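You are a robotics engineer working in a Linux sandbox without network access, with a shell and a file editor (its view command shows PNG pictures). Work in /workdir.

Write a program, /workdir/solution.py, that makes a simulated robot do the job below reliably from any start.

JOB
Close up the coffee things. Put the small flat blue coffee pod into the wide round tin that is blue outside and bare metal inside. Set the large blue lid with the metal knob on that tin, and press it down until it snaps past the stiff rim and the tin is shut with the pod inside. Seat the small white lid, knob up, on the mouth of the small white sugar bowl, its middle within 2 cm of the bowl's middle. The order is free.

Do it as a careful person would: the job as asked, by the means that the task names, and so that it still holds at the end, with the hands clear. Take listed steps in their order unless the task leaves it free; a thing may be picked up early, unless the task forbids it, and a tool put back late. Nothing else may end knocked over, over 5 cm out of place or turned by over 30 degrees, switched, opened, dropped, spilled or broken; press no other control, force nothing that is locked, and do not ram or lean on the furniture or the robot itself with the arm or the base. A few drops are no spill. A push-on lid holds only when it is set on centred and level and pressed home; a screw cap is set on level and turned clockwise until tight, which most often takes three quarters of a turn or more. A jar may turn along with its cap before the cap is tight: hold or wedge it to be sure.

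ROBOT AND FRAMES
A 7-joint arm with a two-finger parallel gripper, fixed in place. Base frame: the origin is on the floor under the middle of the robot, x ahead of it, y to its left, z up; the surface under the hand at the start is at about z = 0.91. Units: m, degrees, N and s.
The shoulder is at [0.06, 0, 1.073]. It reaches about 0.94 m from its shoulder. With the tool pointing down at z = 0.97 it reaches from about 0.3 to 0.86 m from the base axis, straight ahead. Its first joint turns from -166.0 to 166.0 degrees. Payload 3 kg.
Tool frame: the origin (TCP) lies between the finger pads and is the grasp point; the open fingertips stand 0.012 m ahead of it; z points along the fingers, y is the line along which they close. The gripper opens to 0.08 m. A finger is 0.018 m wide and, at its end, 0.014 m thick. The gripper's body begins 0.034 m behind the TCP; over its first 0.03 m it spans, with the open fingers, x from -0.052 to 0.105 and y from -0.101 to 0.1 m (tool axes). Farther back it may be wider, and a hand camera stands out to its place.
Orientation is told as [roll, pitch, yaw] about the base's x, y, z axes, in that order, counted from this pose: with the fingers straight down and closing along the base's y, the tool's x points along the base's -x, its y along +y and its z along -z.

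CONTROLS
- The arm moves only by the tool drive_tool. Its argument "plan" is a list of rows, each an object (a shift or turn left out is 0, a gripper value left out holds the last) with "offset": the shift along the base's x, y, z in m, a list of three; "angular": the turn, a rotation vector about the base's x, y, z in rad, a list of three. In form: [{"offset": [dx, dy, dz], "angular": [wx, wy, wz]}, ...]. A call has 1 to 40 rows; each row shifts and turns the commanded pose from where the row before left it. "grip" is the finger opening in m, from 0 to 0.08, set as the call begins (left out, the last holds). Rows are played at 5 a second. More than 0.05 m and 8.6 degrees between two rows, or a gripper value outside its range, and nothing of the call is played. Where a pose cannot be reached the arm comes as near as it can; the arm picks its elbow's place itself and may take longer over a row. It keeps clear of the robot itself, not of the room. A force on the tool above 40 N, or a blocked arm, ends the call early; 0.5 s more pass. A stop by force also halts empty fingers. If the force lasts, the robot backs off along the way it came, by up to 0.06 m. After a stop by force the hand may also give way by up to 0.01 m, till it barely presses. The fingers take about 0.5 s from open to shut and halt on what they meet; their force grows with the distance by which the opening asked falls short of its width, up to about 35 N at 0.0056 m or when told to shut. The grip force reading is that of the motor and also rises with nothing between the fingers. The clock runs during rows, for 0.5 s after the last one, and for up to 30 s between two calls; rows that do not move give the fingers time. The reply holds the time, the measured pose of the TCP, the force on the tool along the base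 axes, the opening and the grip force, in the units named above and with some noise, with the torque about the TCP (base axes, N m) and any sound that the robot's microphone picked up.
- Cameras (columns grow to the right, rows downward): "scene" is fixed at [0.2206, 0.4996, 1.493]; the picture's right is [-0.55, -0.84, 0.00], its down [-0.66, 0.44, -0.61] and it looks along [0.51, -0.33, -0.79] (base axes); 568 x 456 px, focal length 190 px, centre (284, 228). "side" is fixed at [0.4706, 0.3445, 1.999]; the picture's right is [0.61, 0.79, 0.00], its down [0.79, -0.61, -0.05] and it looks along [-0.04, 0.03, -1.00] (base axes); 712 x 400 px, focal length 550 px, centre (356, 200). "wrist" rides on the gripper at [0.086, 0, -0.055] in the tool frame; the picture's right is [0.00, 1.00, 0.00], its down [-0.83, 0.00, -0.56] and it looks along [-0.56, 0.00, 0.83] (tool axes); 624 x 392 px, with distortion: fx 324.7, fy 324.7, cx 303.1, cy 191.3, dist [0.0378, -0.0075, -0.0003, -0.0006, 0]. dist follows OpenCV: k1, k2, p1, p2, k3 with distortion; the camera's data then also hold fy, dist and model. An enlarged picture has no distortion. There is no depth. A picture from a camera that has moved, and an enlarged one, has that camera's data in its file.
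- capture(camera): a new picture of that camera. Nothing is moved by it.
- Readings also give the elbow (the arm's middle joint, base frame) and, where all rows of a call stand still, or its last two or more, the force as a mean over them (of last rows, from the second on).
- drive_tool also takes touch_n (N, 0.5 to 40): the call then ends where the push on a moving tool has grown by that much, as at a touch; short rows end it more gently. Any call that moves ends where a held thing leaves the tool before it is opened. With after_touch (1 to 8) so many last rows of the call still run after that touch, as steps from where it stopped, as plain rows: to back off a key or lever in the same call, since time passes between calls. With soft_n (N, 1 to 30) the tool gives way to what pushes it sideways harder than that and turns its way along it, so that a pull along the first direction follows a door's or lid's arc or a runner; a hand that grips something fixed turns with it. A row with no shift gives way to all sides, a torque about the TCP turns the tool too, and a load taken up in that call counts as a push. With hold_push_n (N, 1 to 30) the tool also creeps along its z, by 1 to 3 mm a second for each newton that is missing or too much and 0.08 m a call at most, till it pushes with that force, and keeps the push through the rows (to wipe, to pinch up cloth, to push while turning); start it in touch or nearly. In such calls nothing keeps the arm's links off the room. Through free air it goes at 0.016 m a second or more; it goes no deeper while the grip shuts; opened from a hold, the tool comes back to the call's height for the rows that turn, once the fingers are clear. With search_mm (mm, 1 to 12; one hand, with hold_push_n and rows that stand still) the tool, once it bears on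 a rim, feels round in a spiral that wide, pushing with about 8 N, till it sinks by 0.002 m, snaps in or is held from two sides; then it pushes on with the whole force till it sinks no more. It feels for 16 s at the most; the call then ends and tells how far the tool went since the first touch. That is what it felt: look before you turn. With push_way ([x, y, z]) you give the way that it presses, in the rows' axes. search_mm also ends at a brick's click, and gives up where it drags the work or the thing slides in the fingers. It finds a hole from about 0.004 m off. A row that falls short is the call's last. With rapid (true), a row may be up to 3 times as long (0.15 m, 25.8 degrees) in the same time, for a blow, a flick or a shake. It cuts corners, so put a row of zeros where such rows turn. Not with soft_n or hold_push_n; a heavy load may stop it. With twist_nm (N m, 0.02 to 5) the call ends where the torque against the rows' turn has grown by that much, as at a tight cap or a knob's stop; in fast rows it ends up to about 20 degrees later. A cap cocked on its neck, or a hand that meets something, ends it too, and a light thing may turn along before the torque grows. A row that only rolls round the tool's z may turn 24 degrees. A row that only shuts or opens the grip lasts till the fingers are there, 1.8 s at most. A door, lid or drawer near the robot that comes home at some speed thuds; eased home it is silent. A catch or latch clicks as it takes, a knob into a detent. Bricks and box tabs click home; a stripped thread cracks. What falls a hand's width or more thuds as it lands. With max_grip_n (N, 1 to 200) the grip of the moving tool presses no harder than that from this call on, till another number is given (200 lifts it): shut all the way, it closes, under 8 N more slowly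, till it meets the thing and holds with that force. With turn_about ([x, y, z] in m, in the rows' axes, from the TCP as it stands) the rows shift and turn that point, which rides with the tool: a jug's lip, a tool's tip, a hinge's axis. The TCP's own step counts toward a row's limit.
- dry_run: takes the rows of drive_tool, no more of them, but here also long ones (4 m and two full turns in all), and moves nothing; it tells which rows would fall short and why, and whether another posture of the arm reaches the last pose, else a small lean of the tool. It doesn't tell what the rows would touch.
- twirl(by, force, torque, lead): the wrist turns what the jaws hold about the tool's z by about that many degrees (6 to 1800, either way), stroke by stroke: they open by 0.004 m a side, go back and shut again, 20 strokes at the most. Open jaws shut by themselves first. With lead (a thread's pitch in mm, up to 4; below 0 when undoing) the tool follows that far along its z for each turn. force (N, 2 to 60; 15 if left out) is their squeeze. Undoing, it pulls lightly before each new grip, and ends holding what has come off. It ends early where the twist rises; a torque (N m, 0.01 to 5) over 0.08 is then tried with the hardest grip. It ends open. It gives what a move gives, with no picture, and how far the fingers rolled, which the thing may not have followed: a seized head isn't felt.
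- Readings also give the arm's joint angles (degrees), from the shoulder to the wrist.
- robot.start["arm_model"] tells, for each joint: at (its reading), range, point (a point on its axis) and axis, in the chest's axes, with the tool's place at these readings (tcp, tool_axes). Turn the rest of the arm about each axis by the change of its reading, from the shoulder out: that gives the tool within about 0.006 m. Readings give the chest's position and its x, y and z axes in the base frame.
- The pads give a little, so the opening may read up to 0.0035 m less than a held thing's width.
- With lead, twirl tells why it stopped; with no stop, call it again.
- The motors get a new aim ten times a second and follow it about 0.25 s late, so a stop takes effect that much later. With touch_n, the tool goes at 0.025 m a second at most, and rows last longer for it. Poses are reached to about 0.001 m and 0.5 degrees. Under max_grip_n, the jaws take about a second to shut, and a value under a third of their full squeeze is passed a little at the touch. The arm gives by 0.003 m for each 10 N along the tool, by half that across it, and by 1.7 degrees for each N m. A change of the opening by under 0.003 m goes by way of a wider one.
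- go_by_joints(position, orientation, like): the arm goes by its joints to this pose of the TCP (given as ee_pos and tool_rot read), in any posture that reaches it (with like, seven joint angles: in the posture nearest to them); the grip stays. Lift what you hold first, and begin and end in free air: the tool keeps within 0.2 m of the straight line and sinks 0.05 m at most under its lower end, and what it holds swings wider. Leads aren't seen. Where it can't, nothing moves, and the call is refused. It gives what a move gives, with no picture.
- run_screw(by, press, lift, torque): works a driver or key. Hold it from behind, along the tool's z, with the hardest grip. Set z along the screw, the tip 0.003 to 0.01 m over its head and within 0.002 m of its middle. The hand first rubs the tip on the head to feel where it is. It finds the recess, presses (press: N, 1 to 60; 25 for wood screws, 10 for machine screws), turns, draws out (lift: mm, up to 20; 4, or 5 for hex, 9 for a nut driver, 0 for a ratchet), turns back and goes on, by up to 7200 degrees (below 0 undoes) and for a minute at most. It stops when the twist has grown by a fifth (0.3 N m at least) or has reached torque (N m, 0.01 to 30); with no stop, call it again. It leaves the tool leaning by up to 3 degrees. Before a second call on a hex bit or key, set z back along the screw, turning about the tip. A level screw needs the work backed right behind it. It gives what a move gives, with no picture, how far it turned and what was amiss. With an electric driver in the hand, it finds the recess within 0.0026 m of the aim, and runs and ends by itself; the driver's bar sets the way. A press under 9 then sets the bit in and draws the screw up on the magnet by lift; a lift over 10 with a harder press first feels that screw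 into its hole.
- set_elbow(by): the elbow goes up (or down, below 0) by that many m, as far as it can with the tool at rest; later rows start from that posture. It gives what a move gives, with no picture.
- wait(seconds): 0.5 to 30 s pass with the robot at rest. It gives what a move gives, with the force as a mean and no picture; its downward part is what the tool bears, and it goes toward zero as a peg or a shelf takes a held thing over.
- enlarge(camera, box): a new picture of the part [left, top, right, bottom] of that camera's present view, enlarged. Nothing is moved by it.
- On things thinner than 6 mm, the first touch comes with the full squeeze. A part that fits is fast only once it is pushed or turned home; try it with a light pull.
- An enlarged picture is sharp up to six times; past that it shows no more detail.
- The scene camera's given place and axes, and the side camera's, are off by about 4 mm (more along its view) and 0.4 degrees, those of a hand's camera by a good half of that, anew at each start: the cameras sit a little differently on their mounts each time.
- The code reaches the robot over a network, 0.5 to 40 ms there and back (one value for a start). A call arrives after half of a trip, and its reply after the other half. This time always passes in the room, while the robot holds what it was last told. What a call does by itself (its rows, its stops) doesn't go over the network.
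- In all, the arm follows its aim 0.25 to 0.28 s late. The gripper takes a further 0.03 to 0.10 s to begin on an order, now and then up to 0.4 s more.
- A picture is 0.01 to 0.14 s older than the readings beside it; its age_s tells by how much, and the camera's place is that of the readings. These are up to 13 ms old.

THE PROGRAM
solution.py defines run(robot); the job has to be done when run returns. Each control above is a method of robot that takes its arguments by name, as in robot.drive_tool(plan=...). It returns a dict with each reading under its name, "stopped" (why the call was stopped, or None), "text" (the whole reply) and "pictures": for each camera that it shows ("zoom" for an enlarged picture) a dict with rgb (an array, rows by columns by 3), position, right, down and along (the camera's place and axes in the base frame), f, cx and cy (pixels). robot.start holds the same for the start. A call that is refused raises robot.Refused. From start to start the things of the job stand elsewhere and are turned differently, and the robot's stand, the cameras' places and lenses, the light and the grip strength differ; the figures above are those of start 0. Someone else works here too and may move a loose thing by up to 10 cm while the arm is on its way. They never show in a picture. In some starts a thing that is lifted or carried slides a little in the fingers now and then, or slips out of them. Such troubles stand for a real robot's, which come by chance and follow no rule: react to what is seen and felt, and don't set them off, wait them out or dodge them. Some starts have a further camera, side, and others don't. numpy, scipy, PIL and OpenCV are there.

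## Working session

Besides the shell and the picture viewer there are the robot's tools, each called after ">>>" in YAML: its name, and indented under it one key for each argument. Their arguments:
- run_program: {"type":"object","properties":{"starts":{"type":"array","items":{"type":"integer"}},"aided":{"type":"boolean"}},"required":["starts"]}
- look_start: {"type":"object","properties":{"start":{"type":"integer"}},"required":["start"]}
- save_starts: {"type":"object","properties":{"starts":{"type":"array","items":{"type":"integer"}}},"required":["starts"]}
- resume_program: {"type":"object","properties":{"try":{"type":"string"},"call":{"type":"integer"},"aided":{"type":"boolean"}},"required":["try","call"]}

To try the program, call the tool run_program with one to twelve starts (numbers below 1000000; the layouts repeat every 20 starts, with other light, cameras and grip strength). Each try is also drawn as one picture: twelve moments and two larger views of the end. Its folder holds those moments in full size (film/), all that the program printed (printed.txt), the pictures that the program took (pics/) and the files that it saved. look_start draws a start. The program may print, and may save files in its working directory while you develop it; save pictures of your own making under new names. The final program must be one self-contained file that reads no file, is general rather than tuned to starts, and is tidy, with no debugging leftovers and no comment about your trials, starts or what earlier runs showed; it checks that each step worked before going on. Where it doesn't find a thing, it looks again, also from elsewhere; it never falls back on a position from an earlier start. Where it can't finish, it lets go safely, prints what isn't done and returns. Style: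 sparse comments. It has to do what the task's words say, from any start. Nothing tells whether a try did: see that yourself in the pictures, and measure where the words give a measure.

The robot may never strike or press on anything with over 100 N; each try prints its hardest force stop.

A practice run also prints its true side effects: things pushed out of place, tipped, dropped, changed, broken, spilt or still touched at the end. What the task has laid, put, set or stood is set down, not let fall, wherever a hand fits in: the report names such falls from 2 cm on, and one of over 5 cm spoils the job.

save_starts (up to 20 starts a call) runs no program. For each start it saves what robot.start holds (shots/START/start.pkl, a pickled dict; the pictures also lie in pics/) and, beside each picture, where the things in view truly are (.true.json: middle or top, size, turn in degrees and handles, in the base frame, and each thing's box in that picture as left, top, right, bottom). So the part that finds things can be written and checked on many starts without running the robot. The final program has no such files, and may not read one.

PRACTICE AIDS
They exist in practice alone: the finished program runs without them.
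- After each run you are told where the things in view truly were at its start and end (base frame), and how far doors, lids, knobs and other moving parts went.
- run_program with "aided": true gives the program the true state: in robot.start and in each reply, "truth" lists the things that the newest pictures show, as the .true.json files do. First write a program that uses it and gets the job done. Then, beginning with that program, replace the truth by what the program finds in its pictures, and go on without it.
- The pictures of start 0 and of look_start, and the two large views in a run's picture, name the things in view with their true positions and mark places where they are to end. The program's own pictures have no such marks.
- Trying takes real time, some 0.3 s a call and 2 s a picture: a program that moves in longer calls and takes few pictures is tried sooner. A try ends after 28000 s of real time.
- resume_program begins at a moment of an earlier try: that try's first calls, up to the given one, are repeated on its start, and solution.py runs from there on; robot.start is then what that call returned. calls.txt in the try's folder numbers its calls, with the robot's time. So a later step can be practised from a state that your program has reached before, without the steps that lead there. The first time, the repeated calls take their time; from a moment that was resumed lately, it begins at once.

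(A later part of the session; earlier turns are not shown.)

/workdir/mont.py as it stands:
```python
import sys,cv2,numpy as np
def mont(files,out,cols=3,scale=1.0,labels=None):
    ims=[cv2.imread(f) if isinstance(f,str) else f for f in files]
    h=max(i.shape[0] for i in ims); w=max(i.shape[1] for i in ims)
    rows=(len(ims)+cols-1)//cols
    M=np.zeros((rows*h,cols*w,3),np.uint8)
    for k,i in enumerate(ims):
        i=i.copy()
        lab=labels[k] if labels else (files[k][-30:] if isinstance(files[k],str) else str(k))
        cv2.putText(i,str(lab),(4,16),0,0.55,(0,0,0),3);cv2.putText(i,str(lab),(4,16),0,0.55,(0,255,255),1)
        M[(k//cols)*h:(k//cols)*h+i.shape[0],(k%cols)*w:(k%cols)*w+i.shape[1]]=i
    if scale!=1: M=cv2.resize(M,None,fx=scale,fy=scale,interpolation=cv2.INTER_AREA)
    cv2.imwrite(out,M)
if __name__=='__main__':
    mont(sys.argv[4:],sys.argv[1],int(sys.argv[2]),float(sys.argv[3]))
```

View /workdir/tmp/a.png

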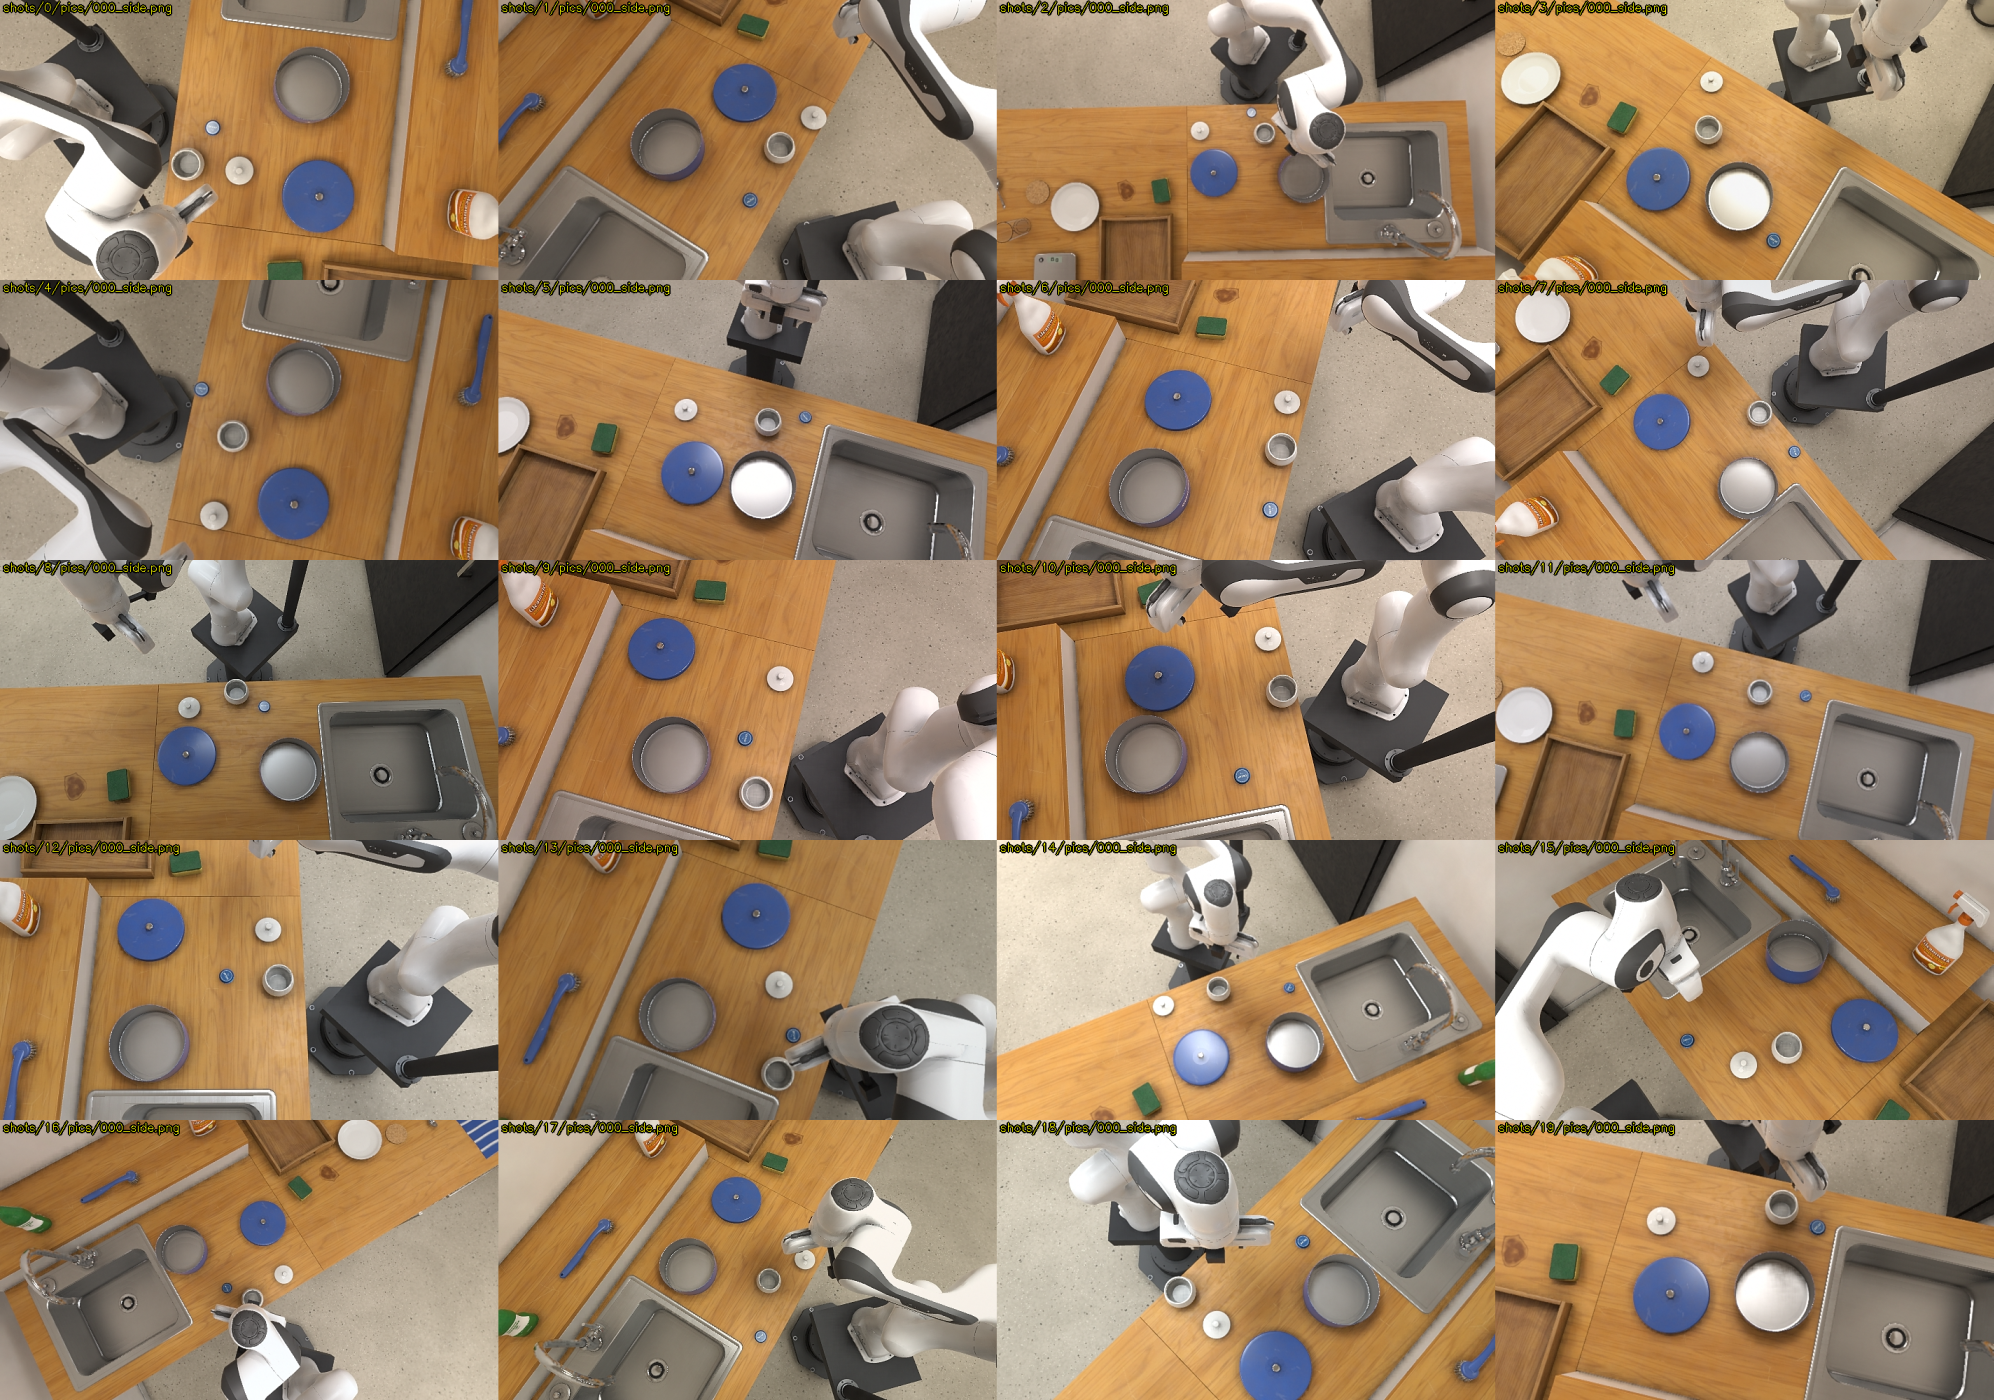

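View /workdir/tmp/b.png

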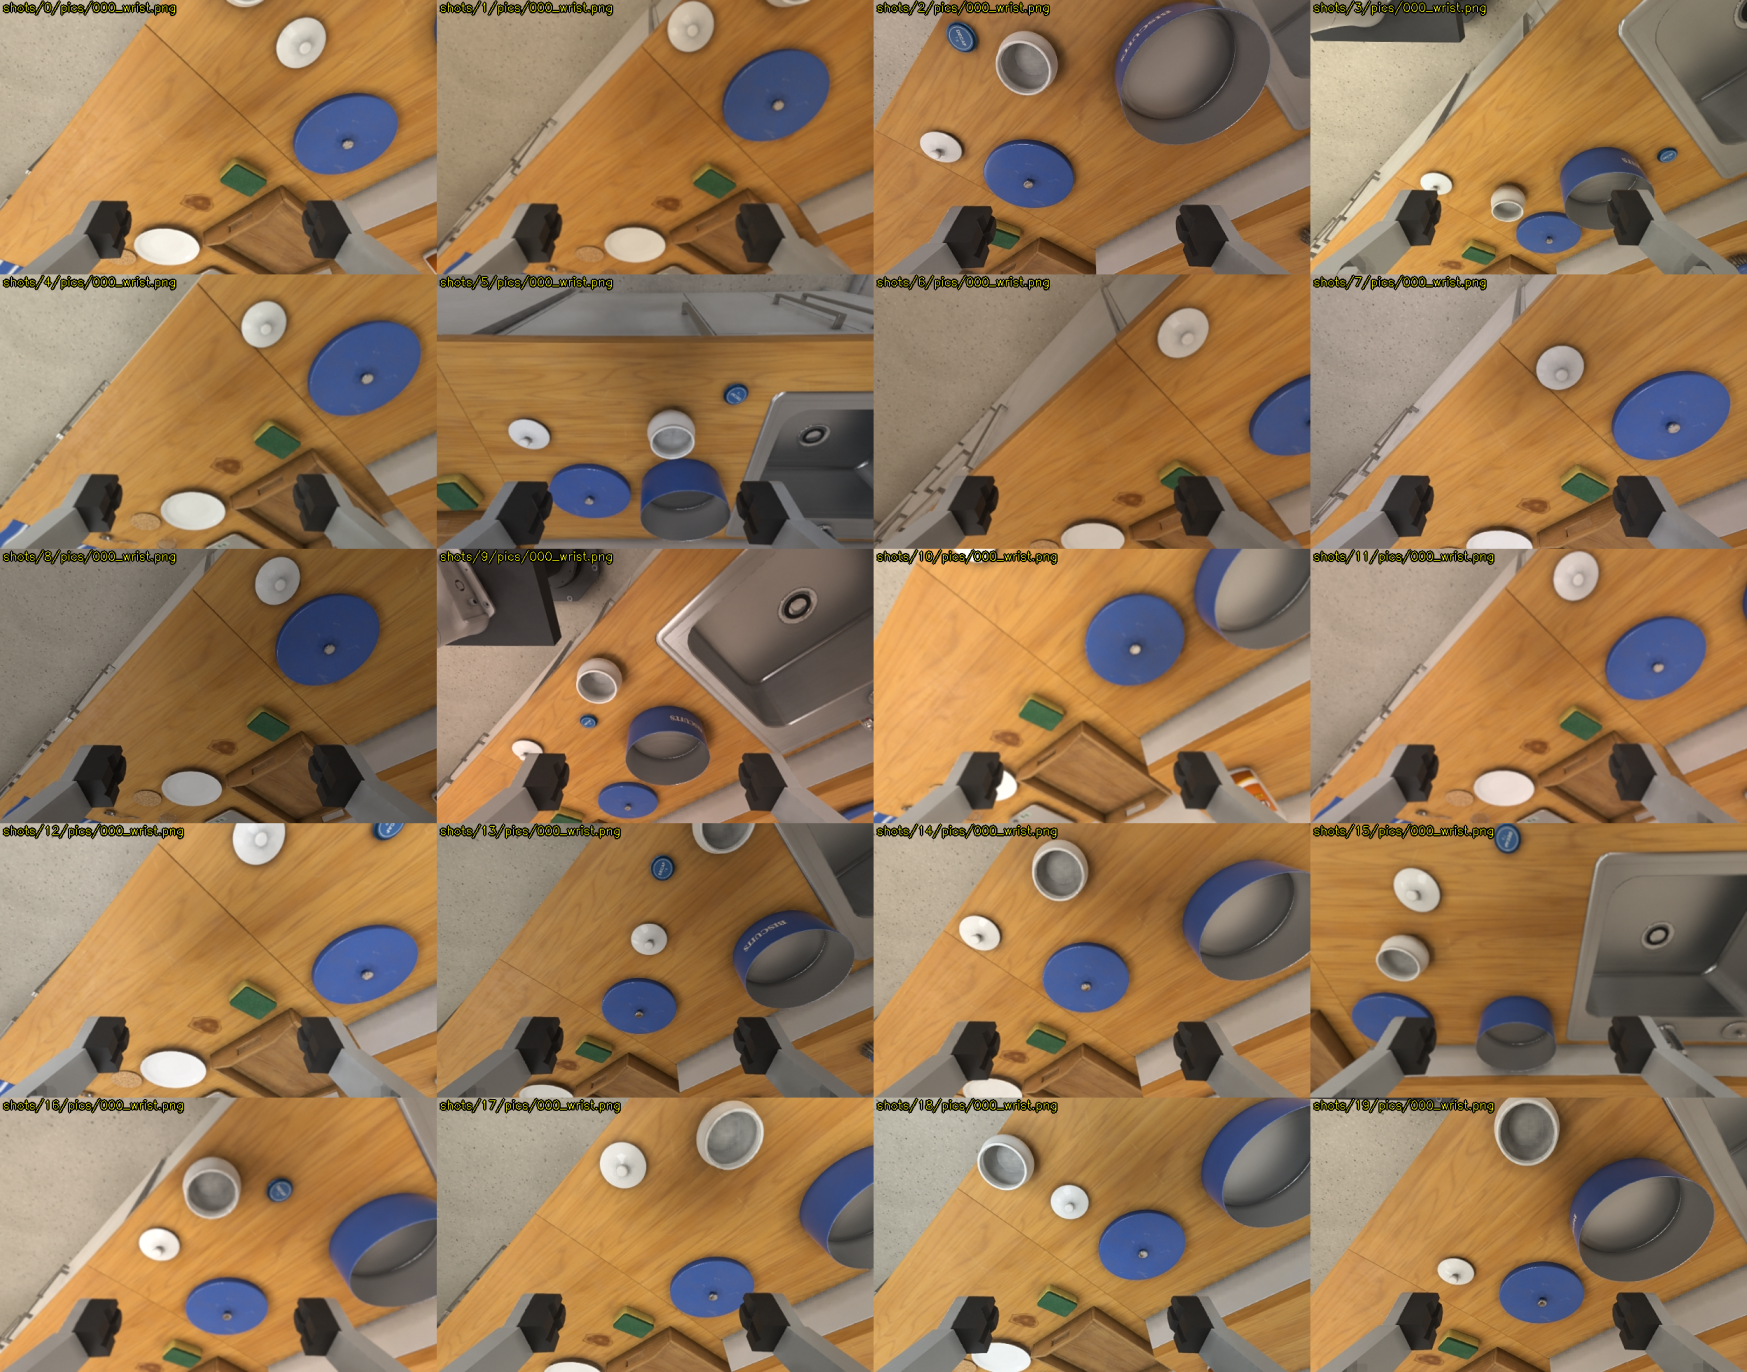

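```bash
cd /workdir; cat > base.py <<'E'
import numpy as np, cv2, pickle
from scipy.spatial.transform import Rotation as Rot
R0 = np.diag([-1.0, 1.0, -1.0])
def rotm(rpy): return Rot.from_euler('xyz', rpy, degrees=True).as_matrix() @ R0
def orient(yaw, pitch=0, roll=0): return rotm([roll, pitch, yaw])
class Arm:
    def __init__(s, robot):
        s.r = robot; s.last = robot.start; s.log=[]
    @property
    def p(s): return np.array(s.last['ee_pos'])
    @property
    def R(s): return rotm(s.last['tool_rot'])
    def move(s, p, R=None, step=0.045, ang=8.0, **kw):
        R = s.R if R is None else R
        d = np.array(p) - s.p; w = Rot.from_matrix(R @ s.R.T).as_rotvec()
        n = int(max(1, np.ceil(np.linalg.norm(d)/step), np.ceil(np.degrees(np.linalg.norm(w))/ang)))
        n=min(n,39)
        rows = [dict(offset=(d/n).tolist(), angular=(w/n).tolist())]*n + [dict(offset=[0,0,0])]
        s.last = s.r.drive_tool(plan=rows, **kw)
        return s.last
    def grip(s, g, **kw):
        s.last = s.r.drive_tool(plan=[dict(offset=[0,0,0])]*3, grip=g, **kw); return s.last
    def show(s,tag=''):
        print(tag, {k:v for k,v in s.last.items() if k not in('text','pictures','truth','chest axes','chest position','arm_model','elbow')}, list(s.last.get('pictures',{})))
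def proj(c,P):
    d=np.asarray(P,float)-c['position']; z=d@c['along']
    return np.stack([c['cx']+c['f']*(d@c['right'])/z, c['cy']+c['f']*(d@c['down'])/z],-1)
def zoom(robot,name,c,P,rad):
    u,v=proj(c,P); h=rad*c['f']/((np.array(P)-c['position'])@c['along']); H,W=c['rgb'].shape[:2]
    return robot.enlarge(camera=name,box=[int(max(0,u-h)),int(max(0,v-h)),int(min(W,u+h)),int(min(H,v+h))])
E
cat base.py > solution.py; cat >> solution.py <<'E'
def run(robot):
    a=Arm(robot)
    T={t['name']:t for t in robot.start['truth']}
    print(T)
    sc=robot.start['pictures']['scene']
    for n,t in T.items():
        r=zoom(robot,'scene',sc,t['centre'],t['size'][0]*0.8)
        print({k:(v if k!='rgb' else v.shape) for k,v in r['pictures']['zoom'].items()})
    print(r['text'])
    zoom(robot,'scene',sc,a.p+[0,0,0.05],0.16)
    for n,t in T.items():
        c=np.array(t['centre']); az=np.degrees(np.arctan2(c[1],c[0]))
        a.move([c[0],c[1],1.15],orient(az)); a.show(n)
        r=robot.capture(camera='wrist')
        a.move([c[0],c[1],1.06],orient(az,15)); a.show(n)
        r=robot.capture(camera='wrist')
        zoom(robot,'wrist',r['pictures']['wrist'],c,t['size'][0]*0.7)
        zoom(robot,'scene',sc,a.p+[0,0,0.05],0.16)
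    print(a.last['text'])
E
```

```text
(no output)
```

>>> run_program:
  starts: [14]
  aided: true

```text
start 14: the program ran to its end; ended at 19 s after 36 calls; force stops 0; side effects: none; picture: runs/002_start14/film.png
truly, at the start (base frame, m): decaf pod middle [0.204, 0.538, 0.915], turned 174.0 degrees; biscuit tin middle [0.412, 0.623, 0.952], turned -175.0 degrees; sugar bowl lid middle [0.453, 0.122, 0.928], turned -165.0 degrees; sugar bowl middle [0.324, 0.294, 0.942], turned -18.0 degrees; lid middle [0.576, 0.335, 0.927], turned -135.0 degrees
truly, at the end (base frame, m): decaf pod middle [0.204, 0.538, 0.915], turned 174.0 degrees; biscuit tin middle [0.412, 0.623, 0.952], turned -175.0 degrees; sugar bowl lid middle [0.453, 0.122, 0.928], turned -165.0 degrees; sugar bowl middle [0.324, 0.294, 0.942], turned -18.0 degrees; lid middle [0.576, 0.335, 0.927], turned -135.0 degrees; sponge middle [0.778, 0.226, 0.926]
truly, parts that move: tap spout turns from 0 (shut) to 60 (open) degrees: 0 at the start, 0 to 0 on the way, 0 at the end; tap lever turns from 0 (shut) to 40 (open) degrees: -0 at the start, -0 to -0 on the way, -0 at the end
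l's z of": [120.0, -220.0]} []
sugar bowl lid {'stopped': None, 'time_s': 10.8, 'ee_pos': [0.453, 0.1206, 1.1507], 'tool_rot': [0.1, 0.2, 15.1], 'wrist_force': [0.7, 0.0, -0.5], 'torque': [-0.01, 0.01, -0.01], 'grip_width': 0.0803, 'grasp_force': 0.0, 'joint angles': [33.2, -27.5, -13.8, 133.7, -6.4, 73.3, 7.7], "joints allow a turn about the tool's z of": [120.0, -270.0]} []
sugar bowl lid {'stopped': None, 'time_s': 12.2, 'ee_pos': [0.4526, 0.1227, 1.0601], 'tool_rot': [0.2, 14.8, 15.2], 'wrist_force': [0.2, 0.2, 0.0], 'torque': [-0.02, -0.02, 0.0], 'grip_width': 0.0803, 'grasp_force': 0.1, 'joint angles': [33.4, -14.4, -15.5, 133.3, -2.8, 75.4, 4.7], "joints allow a turn about the tool's z of": [110.0, -270.0]} []
sugar bowl {'stopped': None, 'time_s': 14.2, 'ee_pos': [0.3238, 0.2942, 1.1496], 'tool_rot': [-0.4, 0.0, 42.1], 'wrist_force': [0.0, -0.4, 0.6], 'torque': [-0.02, 0.0, -0.05], 'grip_width': 0.0803, 'grasp_force': 0.0, 'joint angles': [48.7, -29.6, -0.3, 136.4, -0.6, 73.2, 6.5], "joints allow a turn about the tool's z of": [140.0, -270.0]} []
sugar bowl {'stopped': None, 'time_s': 15.3, 'ee_pos': [0.3241, 0.2925, 1.0597], 'tool_rot': [0.3, 14.9, 42.2], 'wrist_force': [-0.2, -0.5, 0.3], 'torque': [0.0, 0.0, 0.01], 'grip_width': 0.0803, 'grasp_force': 0.0, 'joint angles': [48.2, -16.9, -0.9, 136.4, 1.3, 75.3, 4.7], "joints allow a turn about the tool's z of": [120.0, -220.0]} []
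lid {'stopped': None, 'time_s': 17.5, 'ee_pos': [0.5768, 0.336, 1.1501], 'tool_rot': [-0.3, 0.1, 30.1], 'wrist_force': [-0.2, -0.1, 0.1], 'torque': [-0.03, 0.03, -0.01], 'grip_width': 0.0803, 'grasp_force': 0.1, 'joint angles': [39.0, 10.1, -6.4, 93.9, 0.9, 76.2, 2.3], "joints allow a turn about the tool's z of": [120.0, -210.0]} []
lid {'stopped': None, 'time_s': 18.9, 'ee_pos': [0.5762, 0.3352, 1.0595], 'tool_rot': [0.1, 15.0, 30.3], 'wrist_force': [0.8, 0.6, 0.0], 'torque': [-0.03, 0.0, 0.0], 'grip_width': 0.0803, 'grasp_force': 0.0, 'joint angles': [40.8, 22.2, -9.8, 87.9, 4.1, 85.2, 0.2], "joints allow a turn about the tool's z of": [120.0, -220.0]} []
time_s: 18.9
ee_pos: [0.5762, 0.3352, 1.0595]
tool_rot: [0.1, 15.0, 30.3]
wrist_force: [0.8, 0.6, 0.0]
torque: [-0.03, 0.0, 0.0]
grip_width: 0.0803
grasp_force: 0.0
joint angles: [40.8, 22.2, -9.8, 87.9, 4.1, 85.2, 0.2]
elbow: [0.2143, 0.1221, 1.334]
joints allow a turn about the tool's z of: [120.0, -220.0]
chest position: [0.0001, 0.0001, 1.0729]
chest axes: [[1.0, 0.0, -0.0001], [0.0, 1.0, 0.0], [0.0001, 0.0, 1.0]]
```

```bash
cd /workdir; ls runs runs/002_start14 runs/002_start14/*/; cat runs/002_start14/calls.txt | cut -c1-200 | head -20; head -12 runs/002_start14/printed.txt | cut -c1-700
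```

```text
runs:
002_start14

runs/002_start14:
calls.txt
film
film.png
pics
printed.txt
solution.py

runs/002_start14/film/:
00_0s.png
01_0s.png
02_6s.png
03_6s.png
04_6s.png
05_11s.png
06_11s.png
07_18s.png
08_18s.png
09_18s.png
10_19s.png
11_19s.png

runs/002_start14/pics/:
000_scene.json
000_scene.png
000_side.json
000_side.png
000_wrist.json
000_wrist.png
001_zoom.json
001_zoom.png
002_zoom.json
002_zoom.png
003_zoom.json
003_zoom.png
004_zoom.json
004_zoom.png
005_zoom.json
005_zoom.png
006_zoom.json
006_zoom.png
008_wrist.json
008_wrist.png
010_wrist.json
010_wrist.png
011_zoom.json
011_zoom.png
012_zoom.json
012_zoom.png
015_wrist.json
015_wrist.png
017_wrist.json
017_wrist.png
018_zoom.json
018_zoom.png
019_zoom.json
019_zoom.png
021_wrist.json
021_wrist.png
024_wrist.json
024_wrist.png
025_zoom.json
025_zoom.png
026_zoom.json
026_zoom.png
028_wrist.json
028_wrist.png
030_wrist.json
030_wrist.png
031_zoom.json
031_zoom.png
032_zoom.json
032_zoom.png
035_wrist.json
035_wrist.png
037_wrist.json
037_wrist.png
038_zoom.json
038_zoom.png
039_zoom.json
039_zoom.png
1 0.0 s enlarge
2 0.1 s enlarge
3 0.1 s enlarge
4 0.1 s enlarge
5 0.1 s enlarge
6 0.2 s enlarge
7 2.7 s drive_tool
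8 2.7 s capture
9 3.9 s drive_tool
10 3.9 s capture
11 3.9 s enlarge
12 3.9 s enlarge
13 5.8 s drive_tool
14 5.9 s capture
15 7.4 s drive_tool
16 7.4 s capture
17 7.4 s enlarge
18 7.5 s enlarge
19 10.8 s drive_tool
20 10.9 s capture
{'decaf pod': {'name': 'decaf pod', 'centre': [0.204, 0.538, 0.915], 'size': [0.042, 0.042, 0.01], 'yaw': 174.0, 'tilt': 0, 'foot_top_z': [0.91, 0.92]}, 'biscuit tin': {'name': 'biscuit tin', 'centre': [0.412, 0.623, 0.952], 'size': [0.196, 0.196, 0.085], 'yaw': -175.0, 'tilt': 0, 'foot_top_z': [0.91, 0.995]}, 'sugar bowl lid': {'name': 'sugar bowl lid', 'centre': [0.453, 0.122, 0.928], 'size': [0.078, 0.078, 0.036], 'yaw': -165.0, 'tilt': 0, 'foot_top_z': [0.91, 0.946], 'handles': [[0.453, 0.122, 0.942]]}, 'sugar bowl': {'name': 'sugar bowl', 'centre': [0.324, 0.294, 0.942], 'size': [0.089, 0.089, 0.065], 'yaw': -18.0, 'tilt': 0, 'foot_top_z': [0.91, 0.975]}, 'lid': {'name': 'lid', 'centre'
{'position': array([0.0509, 0.4999, 1.493 ]), 'right': array([-0.0842, -0.9964,  0.    ]), 'down': array([-0.7309,  0.0618, -0.6797]), 'along': array([ 0.6772, -0.0572, -0.7335]), 'f': 3631.2, 'cx': 644.4, 'cy': -1721.0, 'age_s': 0.083, 'rgb': (456, 568, 3)}
{'position': array([0.0509, 0.4999, 1.493 ]), 'right': array([-0.0842, -0.9964,  0.    ]), 'down': array([-0.7309,  0.0618, -0.6797]), 'along': array([ 0.6772, -0.0572, -0.7335]), 'f': 922.7, 'cx': 508.3, 'cy': 67.3, 'age_s': 0.079, 'rgb': (456, 568, 3)}
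{'position': array([0.0509, 0.4999, 1.493 ]), 'right': array([-0.0842, -0.9964,  0.    ]), 'down': array([-0.7309,  0.0618, -0.6797]), 'along': array([ 0.6772, -0.0572, -0.7335]), 'f': 2558.3, 'cx': -949.3, 'cy': -10.4, 'age_s': 0.066, 'rgb': (456, 568, 3)}
{'position': array([0.0509, 0.4999, 1.493 ]), 'right': array([-0.0842, -0.9964,  0.    ]), 'down': array([-0.7309,  0.0618, -0.6797]), 'along': array([ 0.6772, -0.0572, -0.7335]), 'f': 1940.8, 'cx': -301.7, 'cy': -290.9, 'age_s': 0.096, 'rgb': (456, 568, 3)}
{'position': array([0.0509, 0.4999, 1.493 ]), 'right': array([-0.0842, -0.9964,  0.    ]), 'down': array([-0.7309,  0.0618, -0.6797]), 'along': array([ 0.6772, -0.0572, -0.7335]), 'f': 1092.9, 'cx': 118.0, 'cy': 243.5, 'age_s': 0.083, 'rgb': (456, 568, 3)}
4.43 times; it has an f, cx and cy of its own
decaf pod {'stopped': None, 'time_s': 2.7, 'ee_pos': [0.2039, 0.538, 1.1498], 'tool_rot': [-0.1, 0.1, 69.3], 'wrist_force': [0.4, 0.1, 0.2], 'torque': [-0.01, 0.02, 0.03], 'grip_width': 0.0803, 'grasp_force': 0.1, 'joint angles': [62.2, -0.8, 12.7, 107.8, 0.1, 73.1, 5.6], "joints allow a turn about the tool's z of": [110.0, -210.0]} []
decaf pod {'stopped': None, 'time_s': 3.9, 'ee_pos': [0.2043, 0.5377, 1.06], 'tool_rot': [0.4, 14.8, 69.3], 'wrist_force': [-0.3, -0.5, -0.1], 'torque': [-0.01, -0.02, 0.01], 'grip_width': 0.0803, 'grasp_force': 0.0, 'joint angles': [61.9, 11.2, 13.5, 103.7, -0.7, 80.1, 6.4], "joints allow a turn about the tool's z of": [110.0, -220.0]} []
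biscuit tin {'stopped': None, 'time_s': 5.8, 'ee_pos': [0.4114, 0.6219, 1.1503], 'tool_rot': [-0.1, 0.0, 56.4], 'wrist_force': [-0.1, 0.3, 0.4], 'torque': [0.01, 0.02, 0.0], 'grip_width': 0.0803, 'grasp_force': 0.1, 'joint angles': [57.4, 32.3, 4.9, 60.9, -2.7, 86.8, 5.3], "joints allow a turn about the tool's z of": [120.0, -220.0]} []
biscuit tin {'stopped': None, 'time_s': 7.4, 'ee_pos': [0.4119, 0.6249, 1.0597], 'tool_rot': [-0.2, 15.1, 56.4], 'wrist_force': [0.8, -0.2, -1.3], 'torque': [-0.03, 0.01, 0.03], 'grip_width': 0.0803, 'grasp_force': 0.0, 'joint angles': [58.5, 53.7, 4.9, 35.4, -2.9, 106.0, 5.1], "joints allow a turn about the tool's z of": [120.0, -220.0]} []
sugar bowl lid {'stopped': None, 'time_s': 10.8, 'ee_pos': [0.453, 0.1206, 1.1507], 'tool_rot': [0.1, 0.2, 15.1], 'wrist_force': [0.7, 0.0, -0.5], 'torque': [-0.01, 0.01, -0.01], 'grip_width': 0.0803, 'grasp_force': 0.0, 'joint angles': [33.2, -27.5, -13.8, 133.7, -6.4, 73.3, 7.7], "joints allow a turn about the tool's z of": [120.0, -270.0]} []
```

View /workdir/runs/002_start14/film.png

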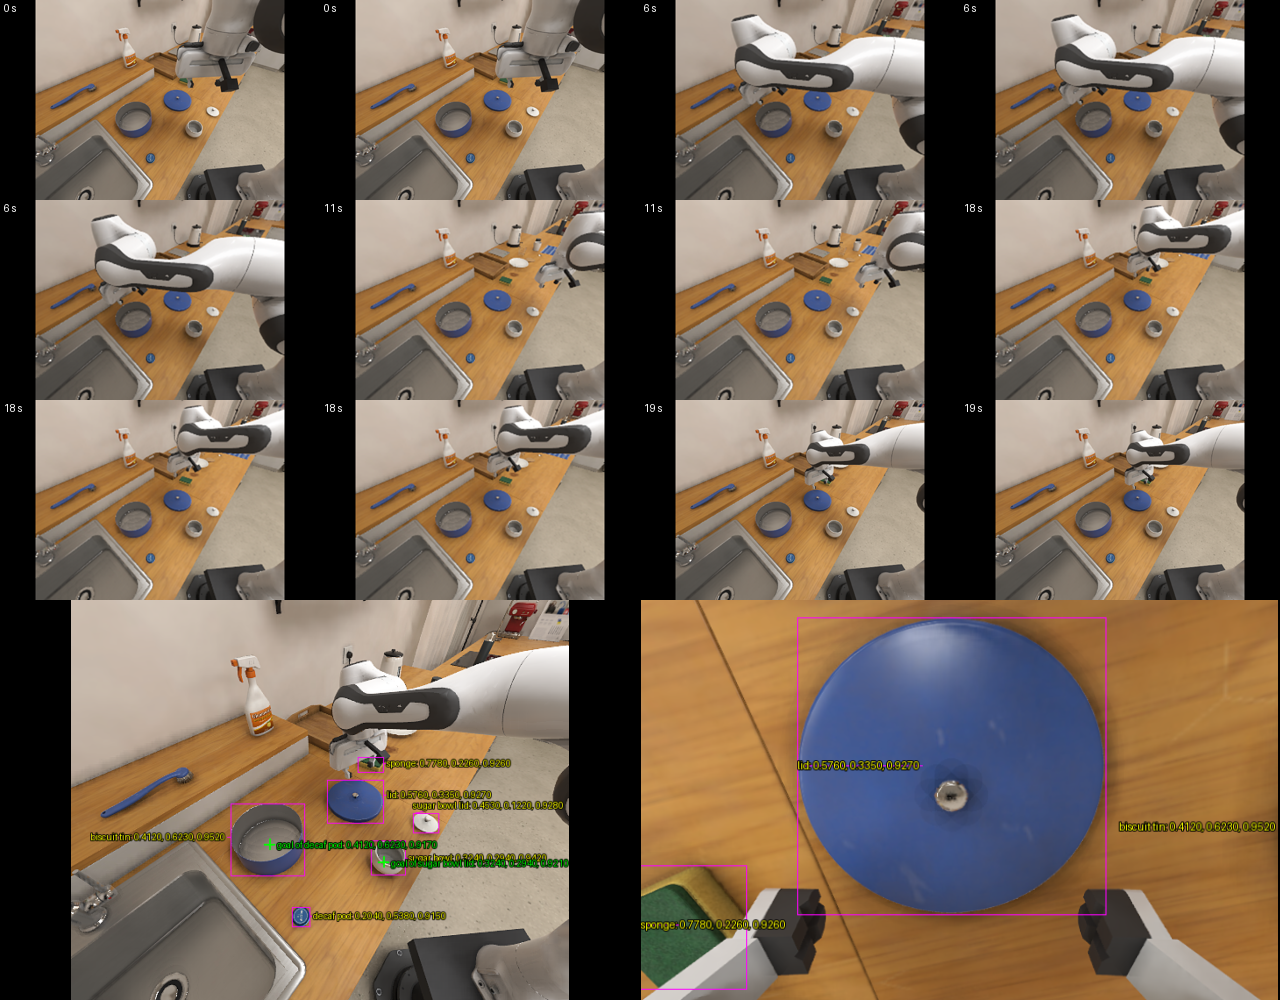

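```bash
cd /workdir; P=runs/002_start14/pics; python3 mont.py tmp/a.png 3 1 $P/00[1-6]_zoom.png $P/012_zoom.png $P/026_zoom.png $P/039_zoom.png; python3 mont.py tmp/b.png 3 0.9 $P/{008_wrist,010_wrist,011_zoom,015_wrist,017_wrist,018_zoom,021_wrist,024_wrist,025_zoom,028_wrist,030_wrist,031_zoom}.png
```

```text
(no output)
```

View /workdir/tmp/a.png

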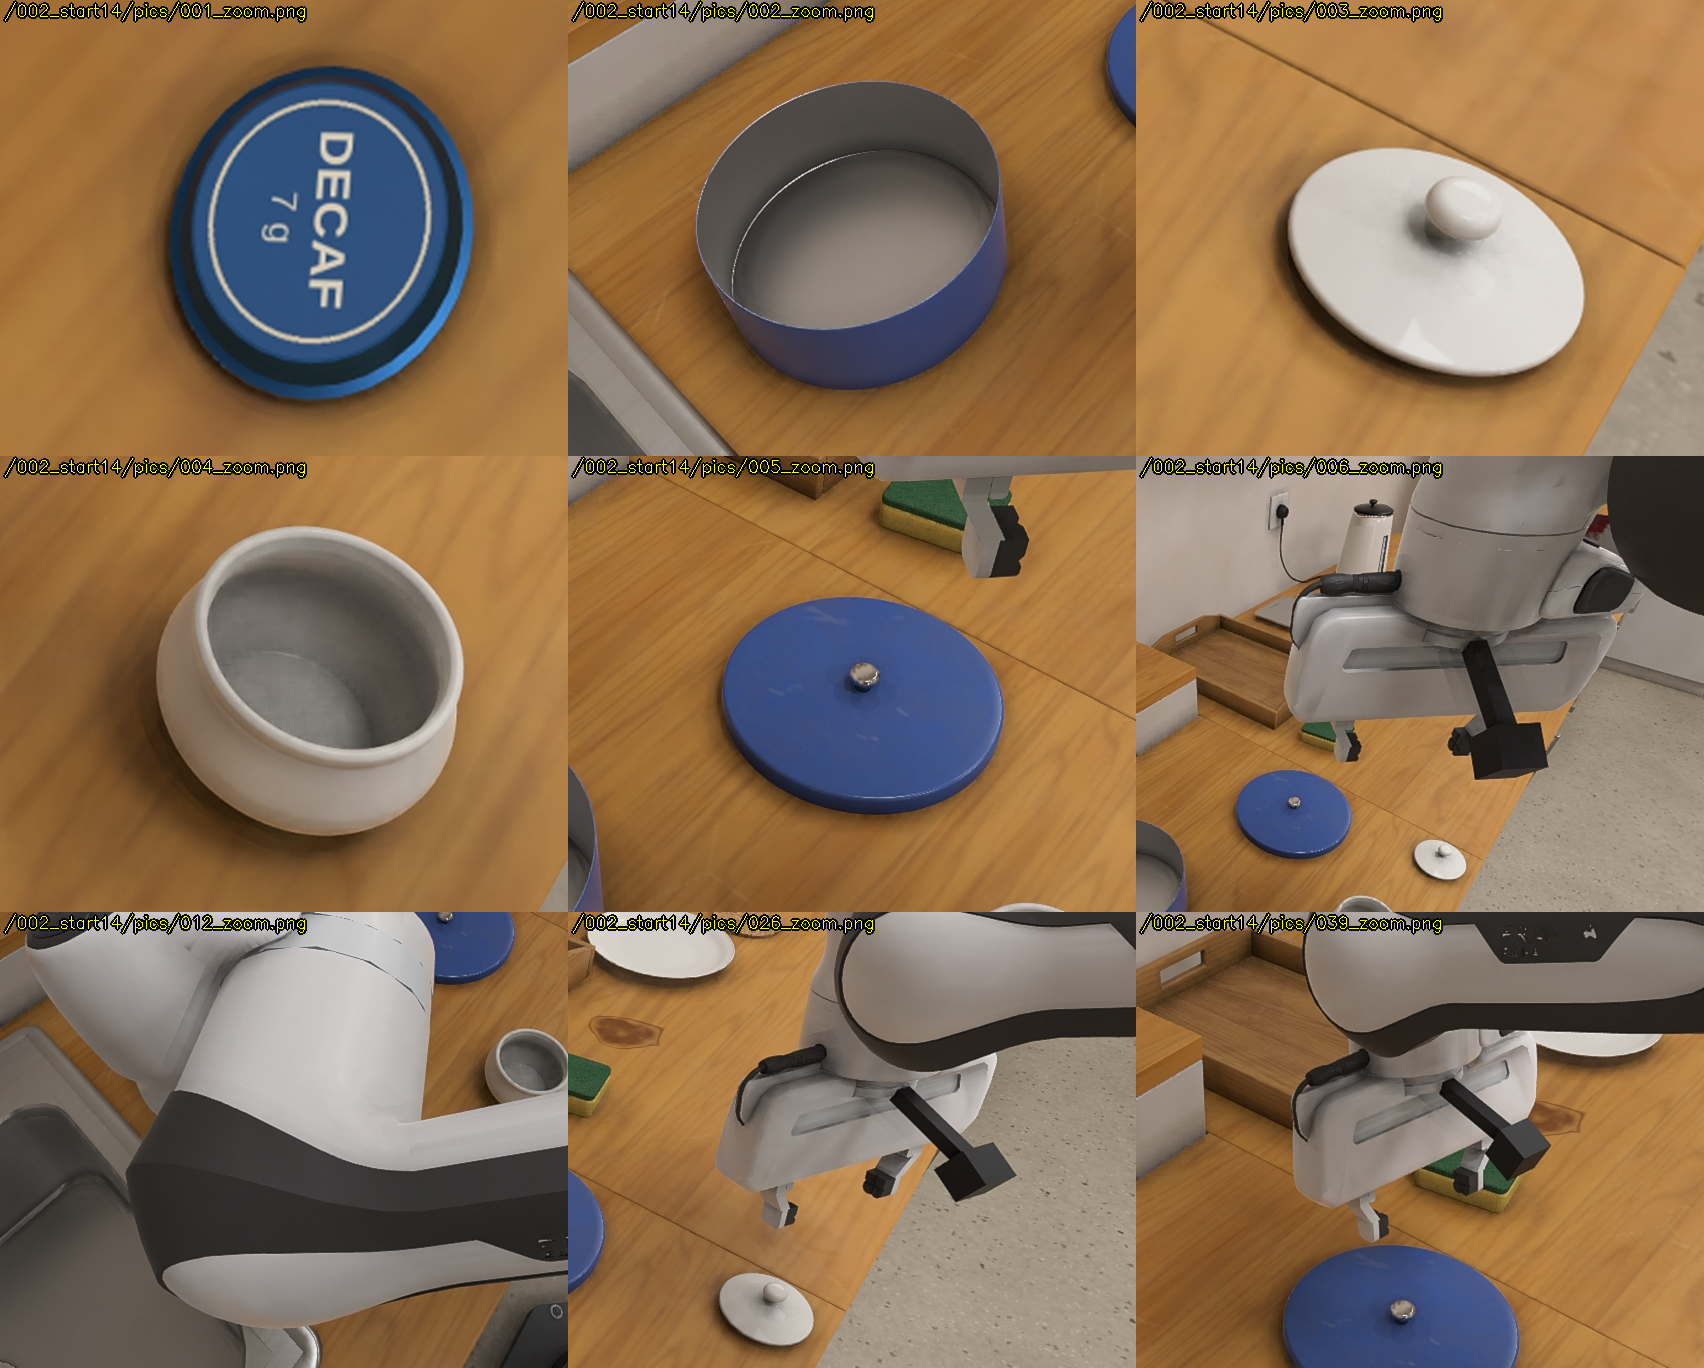

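View /workdir/tmp/b.png

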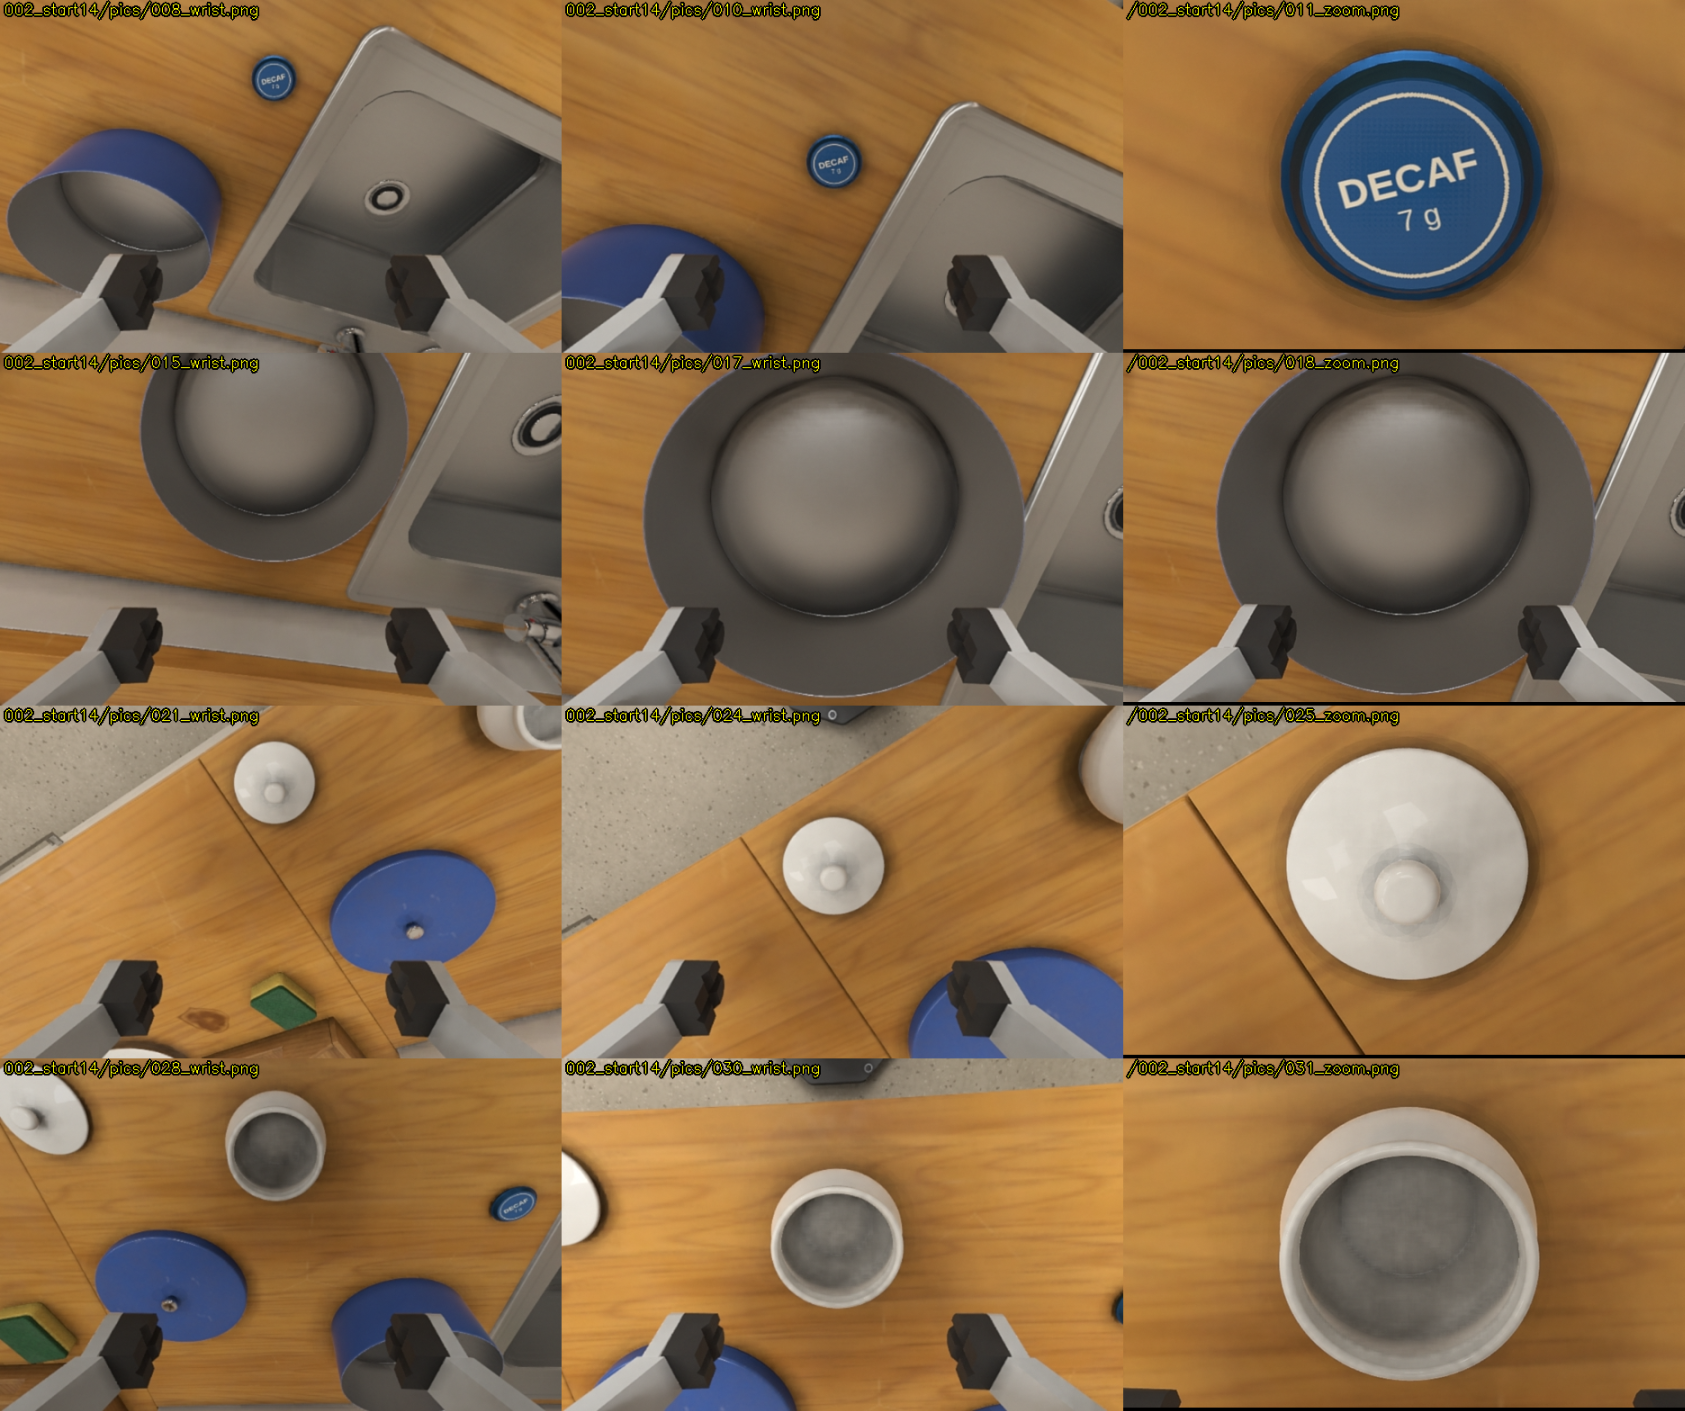

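```bash
cd /workdir; sed -i "s/'arm_model','elbow')}/'arm_model','elbow','joint angles',\"joints allow a turn about the tool's z of\")}/" base.py; cat base.py > solution.py; cat >> solution.py <<'E'
def run(robot):
    a=Arm(robot)
    T={t['name']:t for t in robot.start['truth']}
    sc=robot.start['pictures']['scene']
    for n,az,back in [('decaf pod',69,0.13),('sugar bowl',30,0.11),('sugar bowl lid',10,0.11),('lid',60,0.13)]:
        t=T[n];c=np.array(t['centre']); u=np.array([np.cos(np.radians(az)),np.sin(np.radians(az)),0])
        p=c-u*back
        a.move([p[0],p[1],1.1],orient(az,-15))
        a.move([p[0],p[1],0.945 if n!='lid' else 0.965],orient(az,-15)); a.show(n)
        r=robot.capture(camera='wrist')
        zoom(robot,'wrist',r['pictures']['wrist'],c,min(t['size'][0],0.09)*0.7)
        a.move([p[0],p[1],1.1],orient(az,-15))
    L=np.array(T['lid']['centre']); N=np.array(T['biscuit tin']['centre'])
    a.move([L[0],L[1],1.0],orient(40),grip=0.05); a.move([L[0],L[1],0.96],orient(40))
    a.move([L[0],L[1],0.93],orient(40),step=0.002,touch_n=3); a.show('touch lid')
    a.move([L[0],L[1],a.p[2]+0.002],orient(40)); a.show('up')
    a.grip(0); a.show('grip')
    robot.capture(camera='wrist'); zoom(robot,'scene',sc,a.p,0.05)
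    a.move([L[0],L[1],1.05],orient(40),step=0.03); a.show('lift')
    a.last=robot.wait(seconds=1); a.show('wait')
    robot.capture(camera='wrist')
    a.move([N[0],N[1],1.05],orient(55),step=0.03); a.move([N[0],N[1],1.04],orient(55)); a.show('over')
    robot.capture(camera='wrist');zoom(robot,'scene',sc,N,0.16)
    a.move([N[0],N[1],1.0],orient(55),step=0.002,touch_n=3); a.show('touch')
    zoom(robot,'scene',sc,N,0.16)
    for i in range(12):
        a.last=robot.drive_tool(plan=[dict(offset=[0,0,-0.002])]+[dict(offset=[0,0,0])]*2); a.show(i); print(a.last['text'].split('\n')[0])
        if a.last['stopped']: print(a.last['text']);break
    zoom(robot,'scene',sc,N,0.16);robot.capture(camera='wrist')
    a.grip(0.05); a.show('open')
    a.move([N[0],N[1],1.12],orient(55));zoom(robot,'scene',sc,N,0.16); r=robot.capture(camera='wrist'); print(r['truth'])
E
```

```text
(no output)
```

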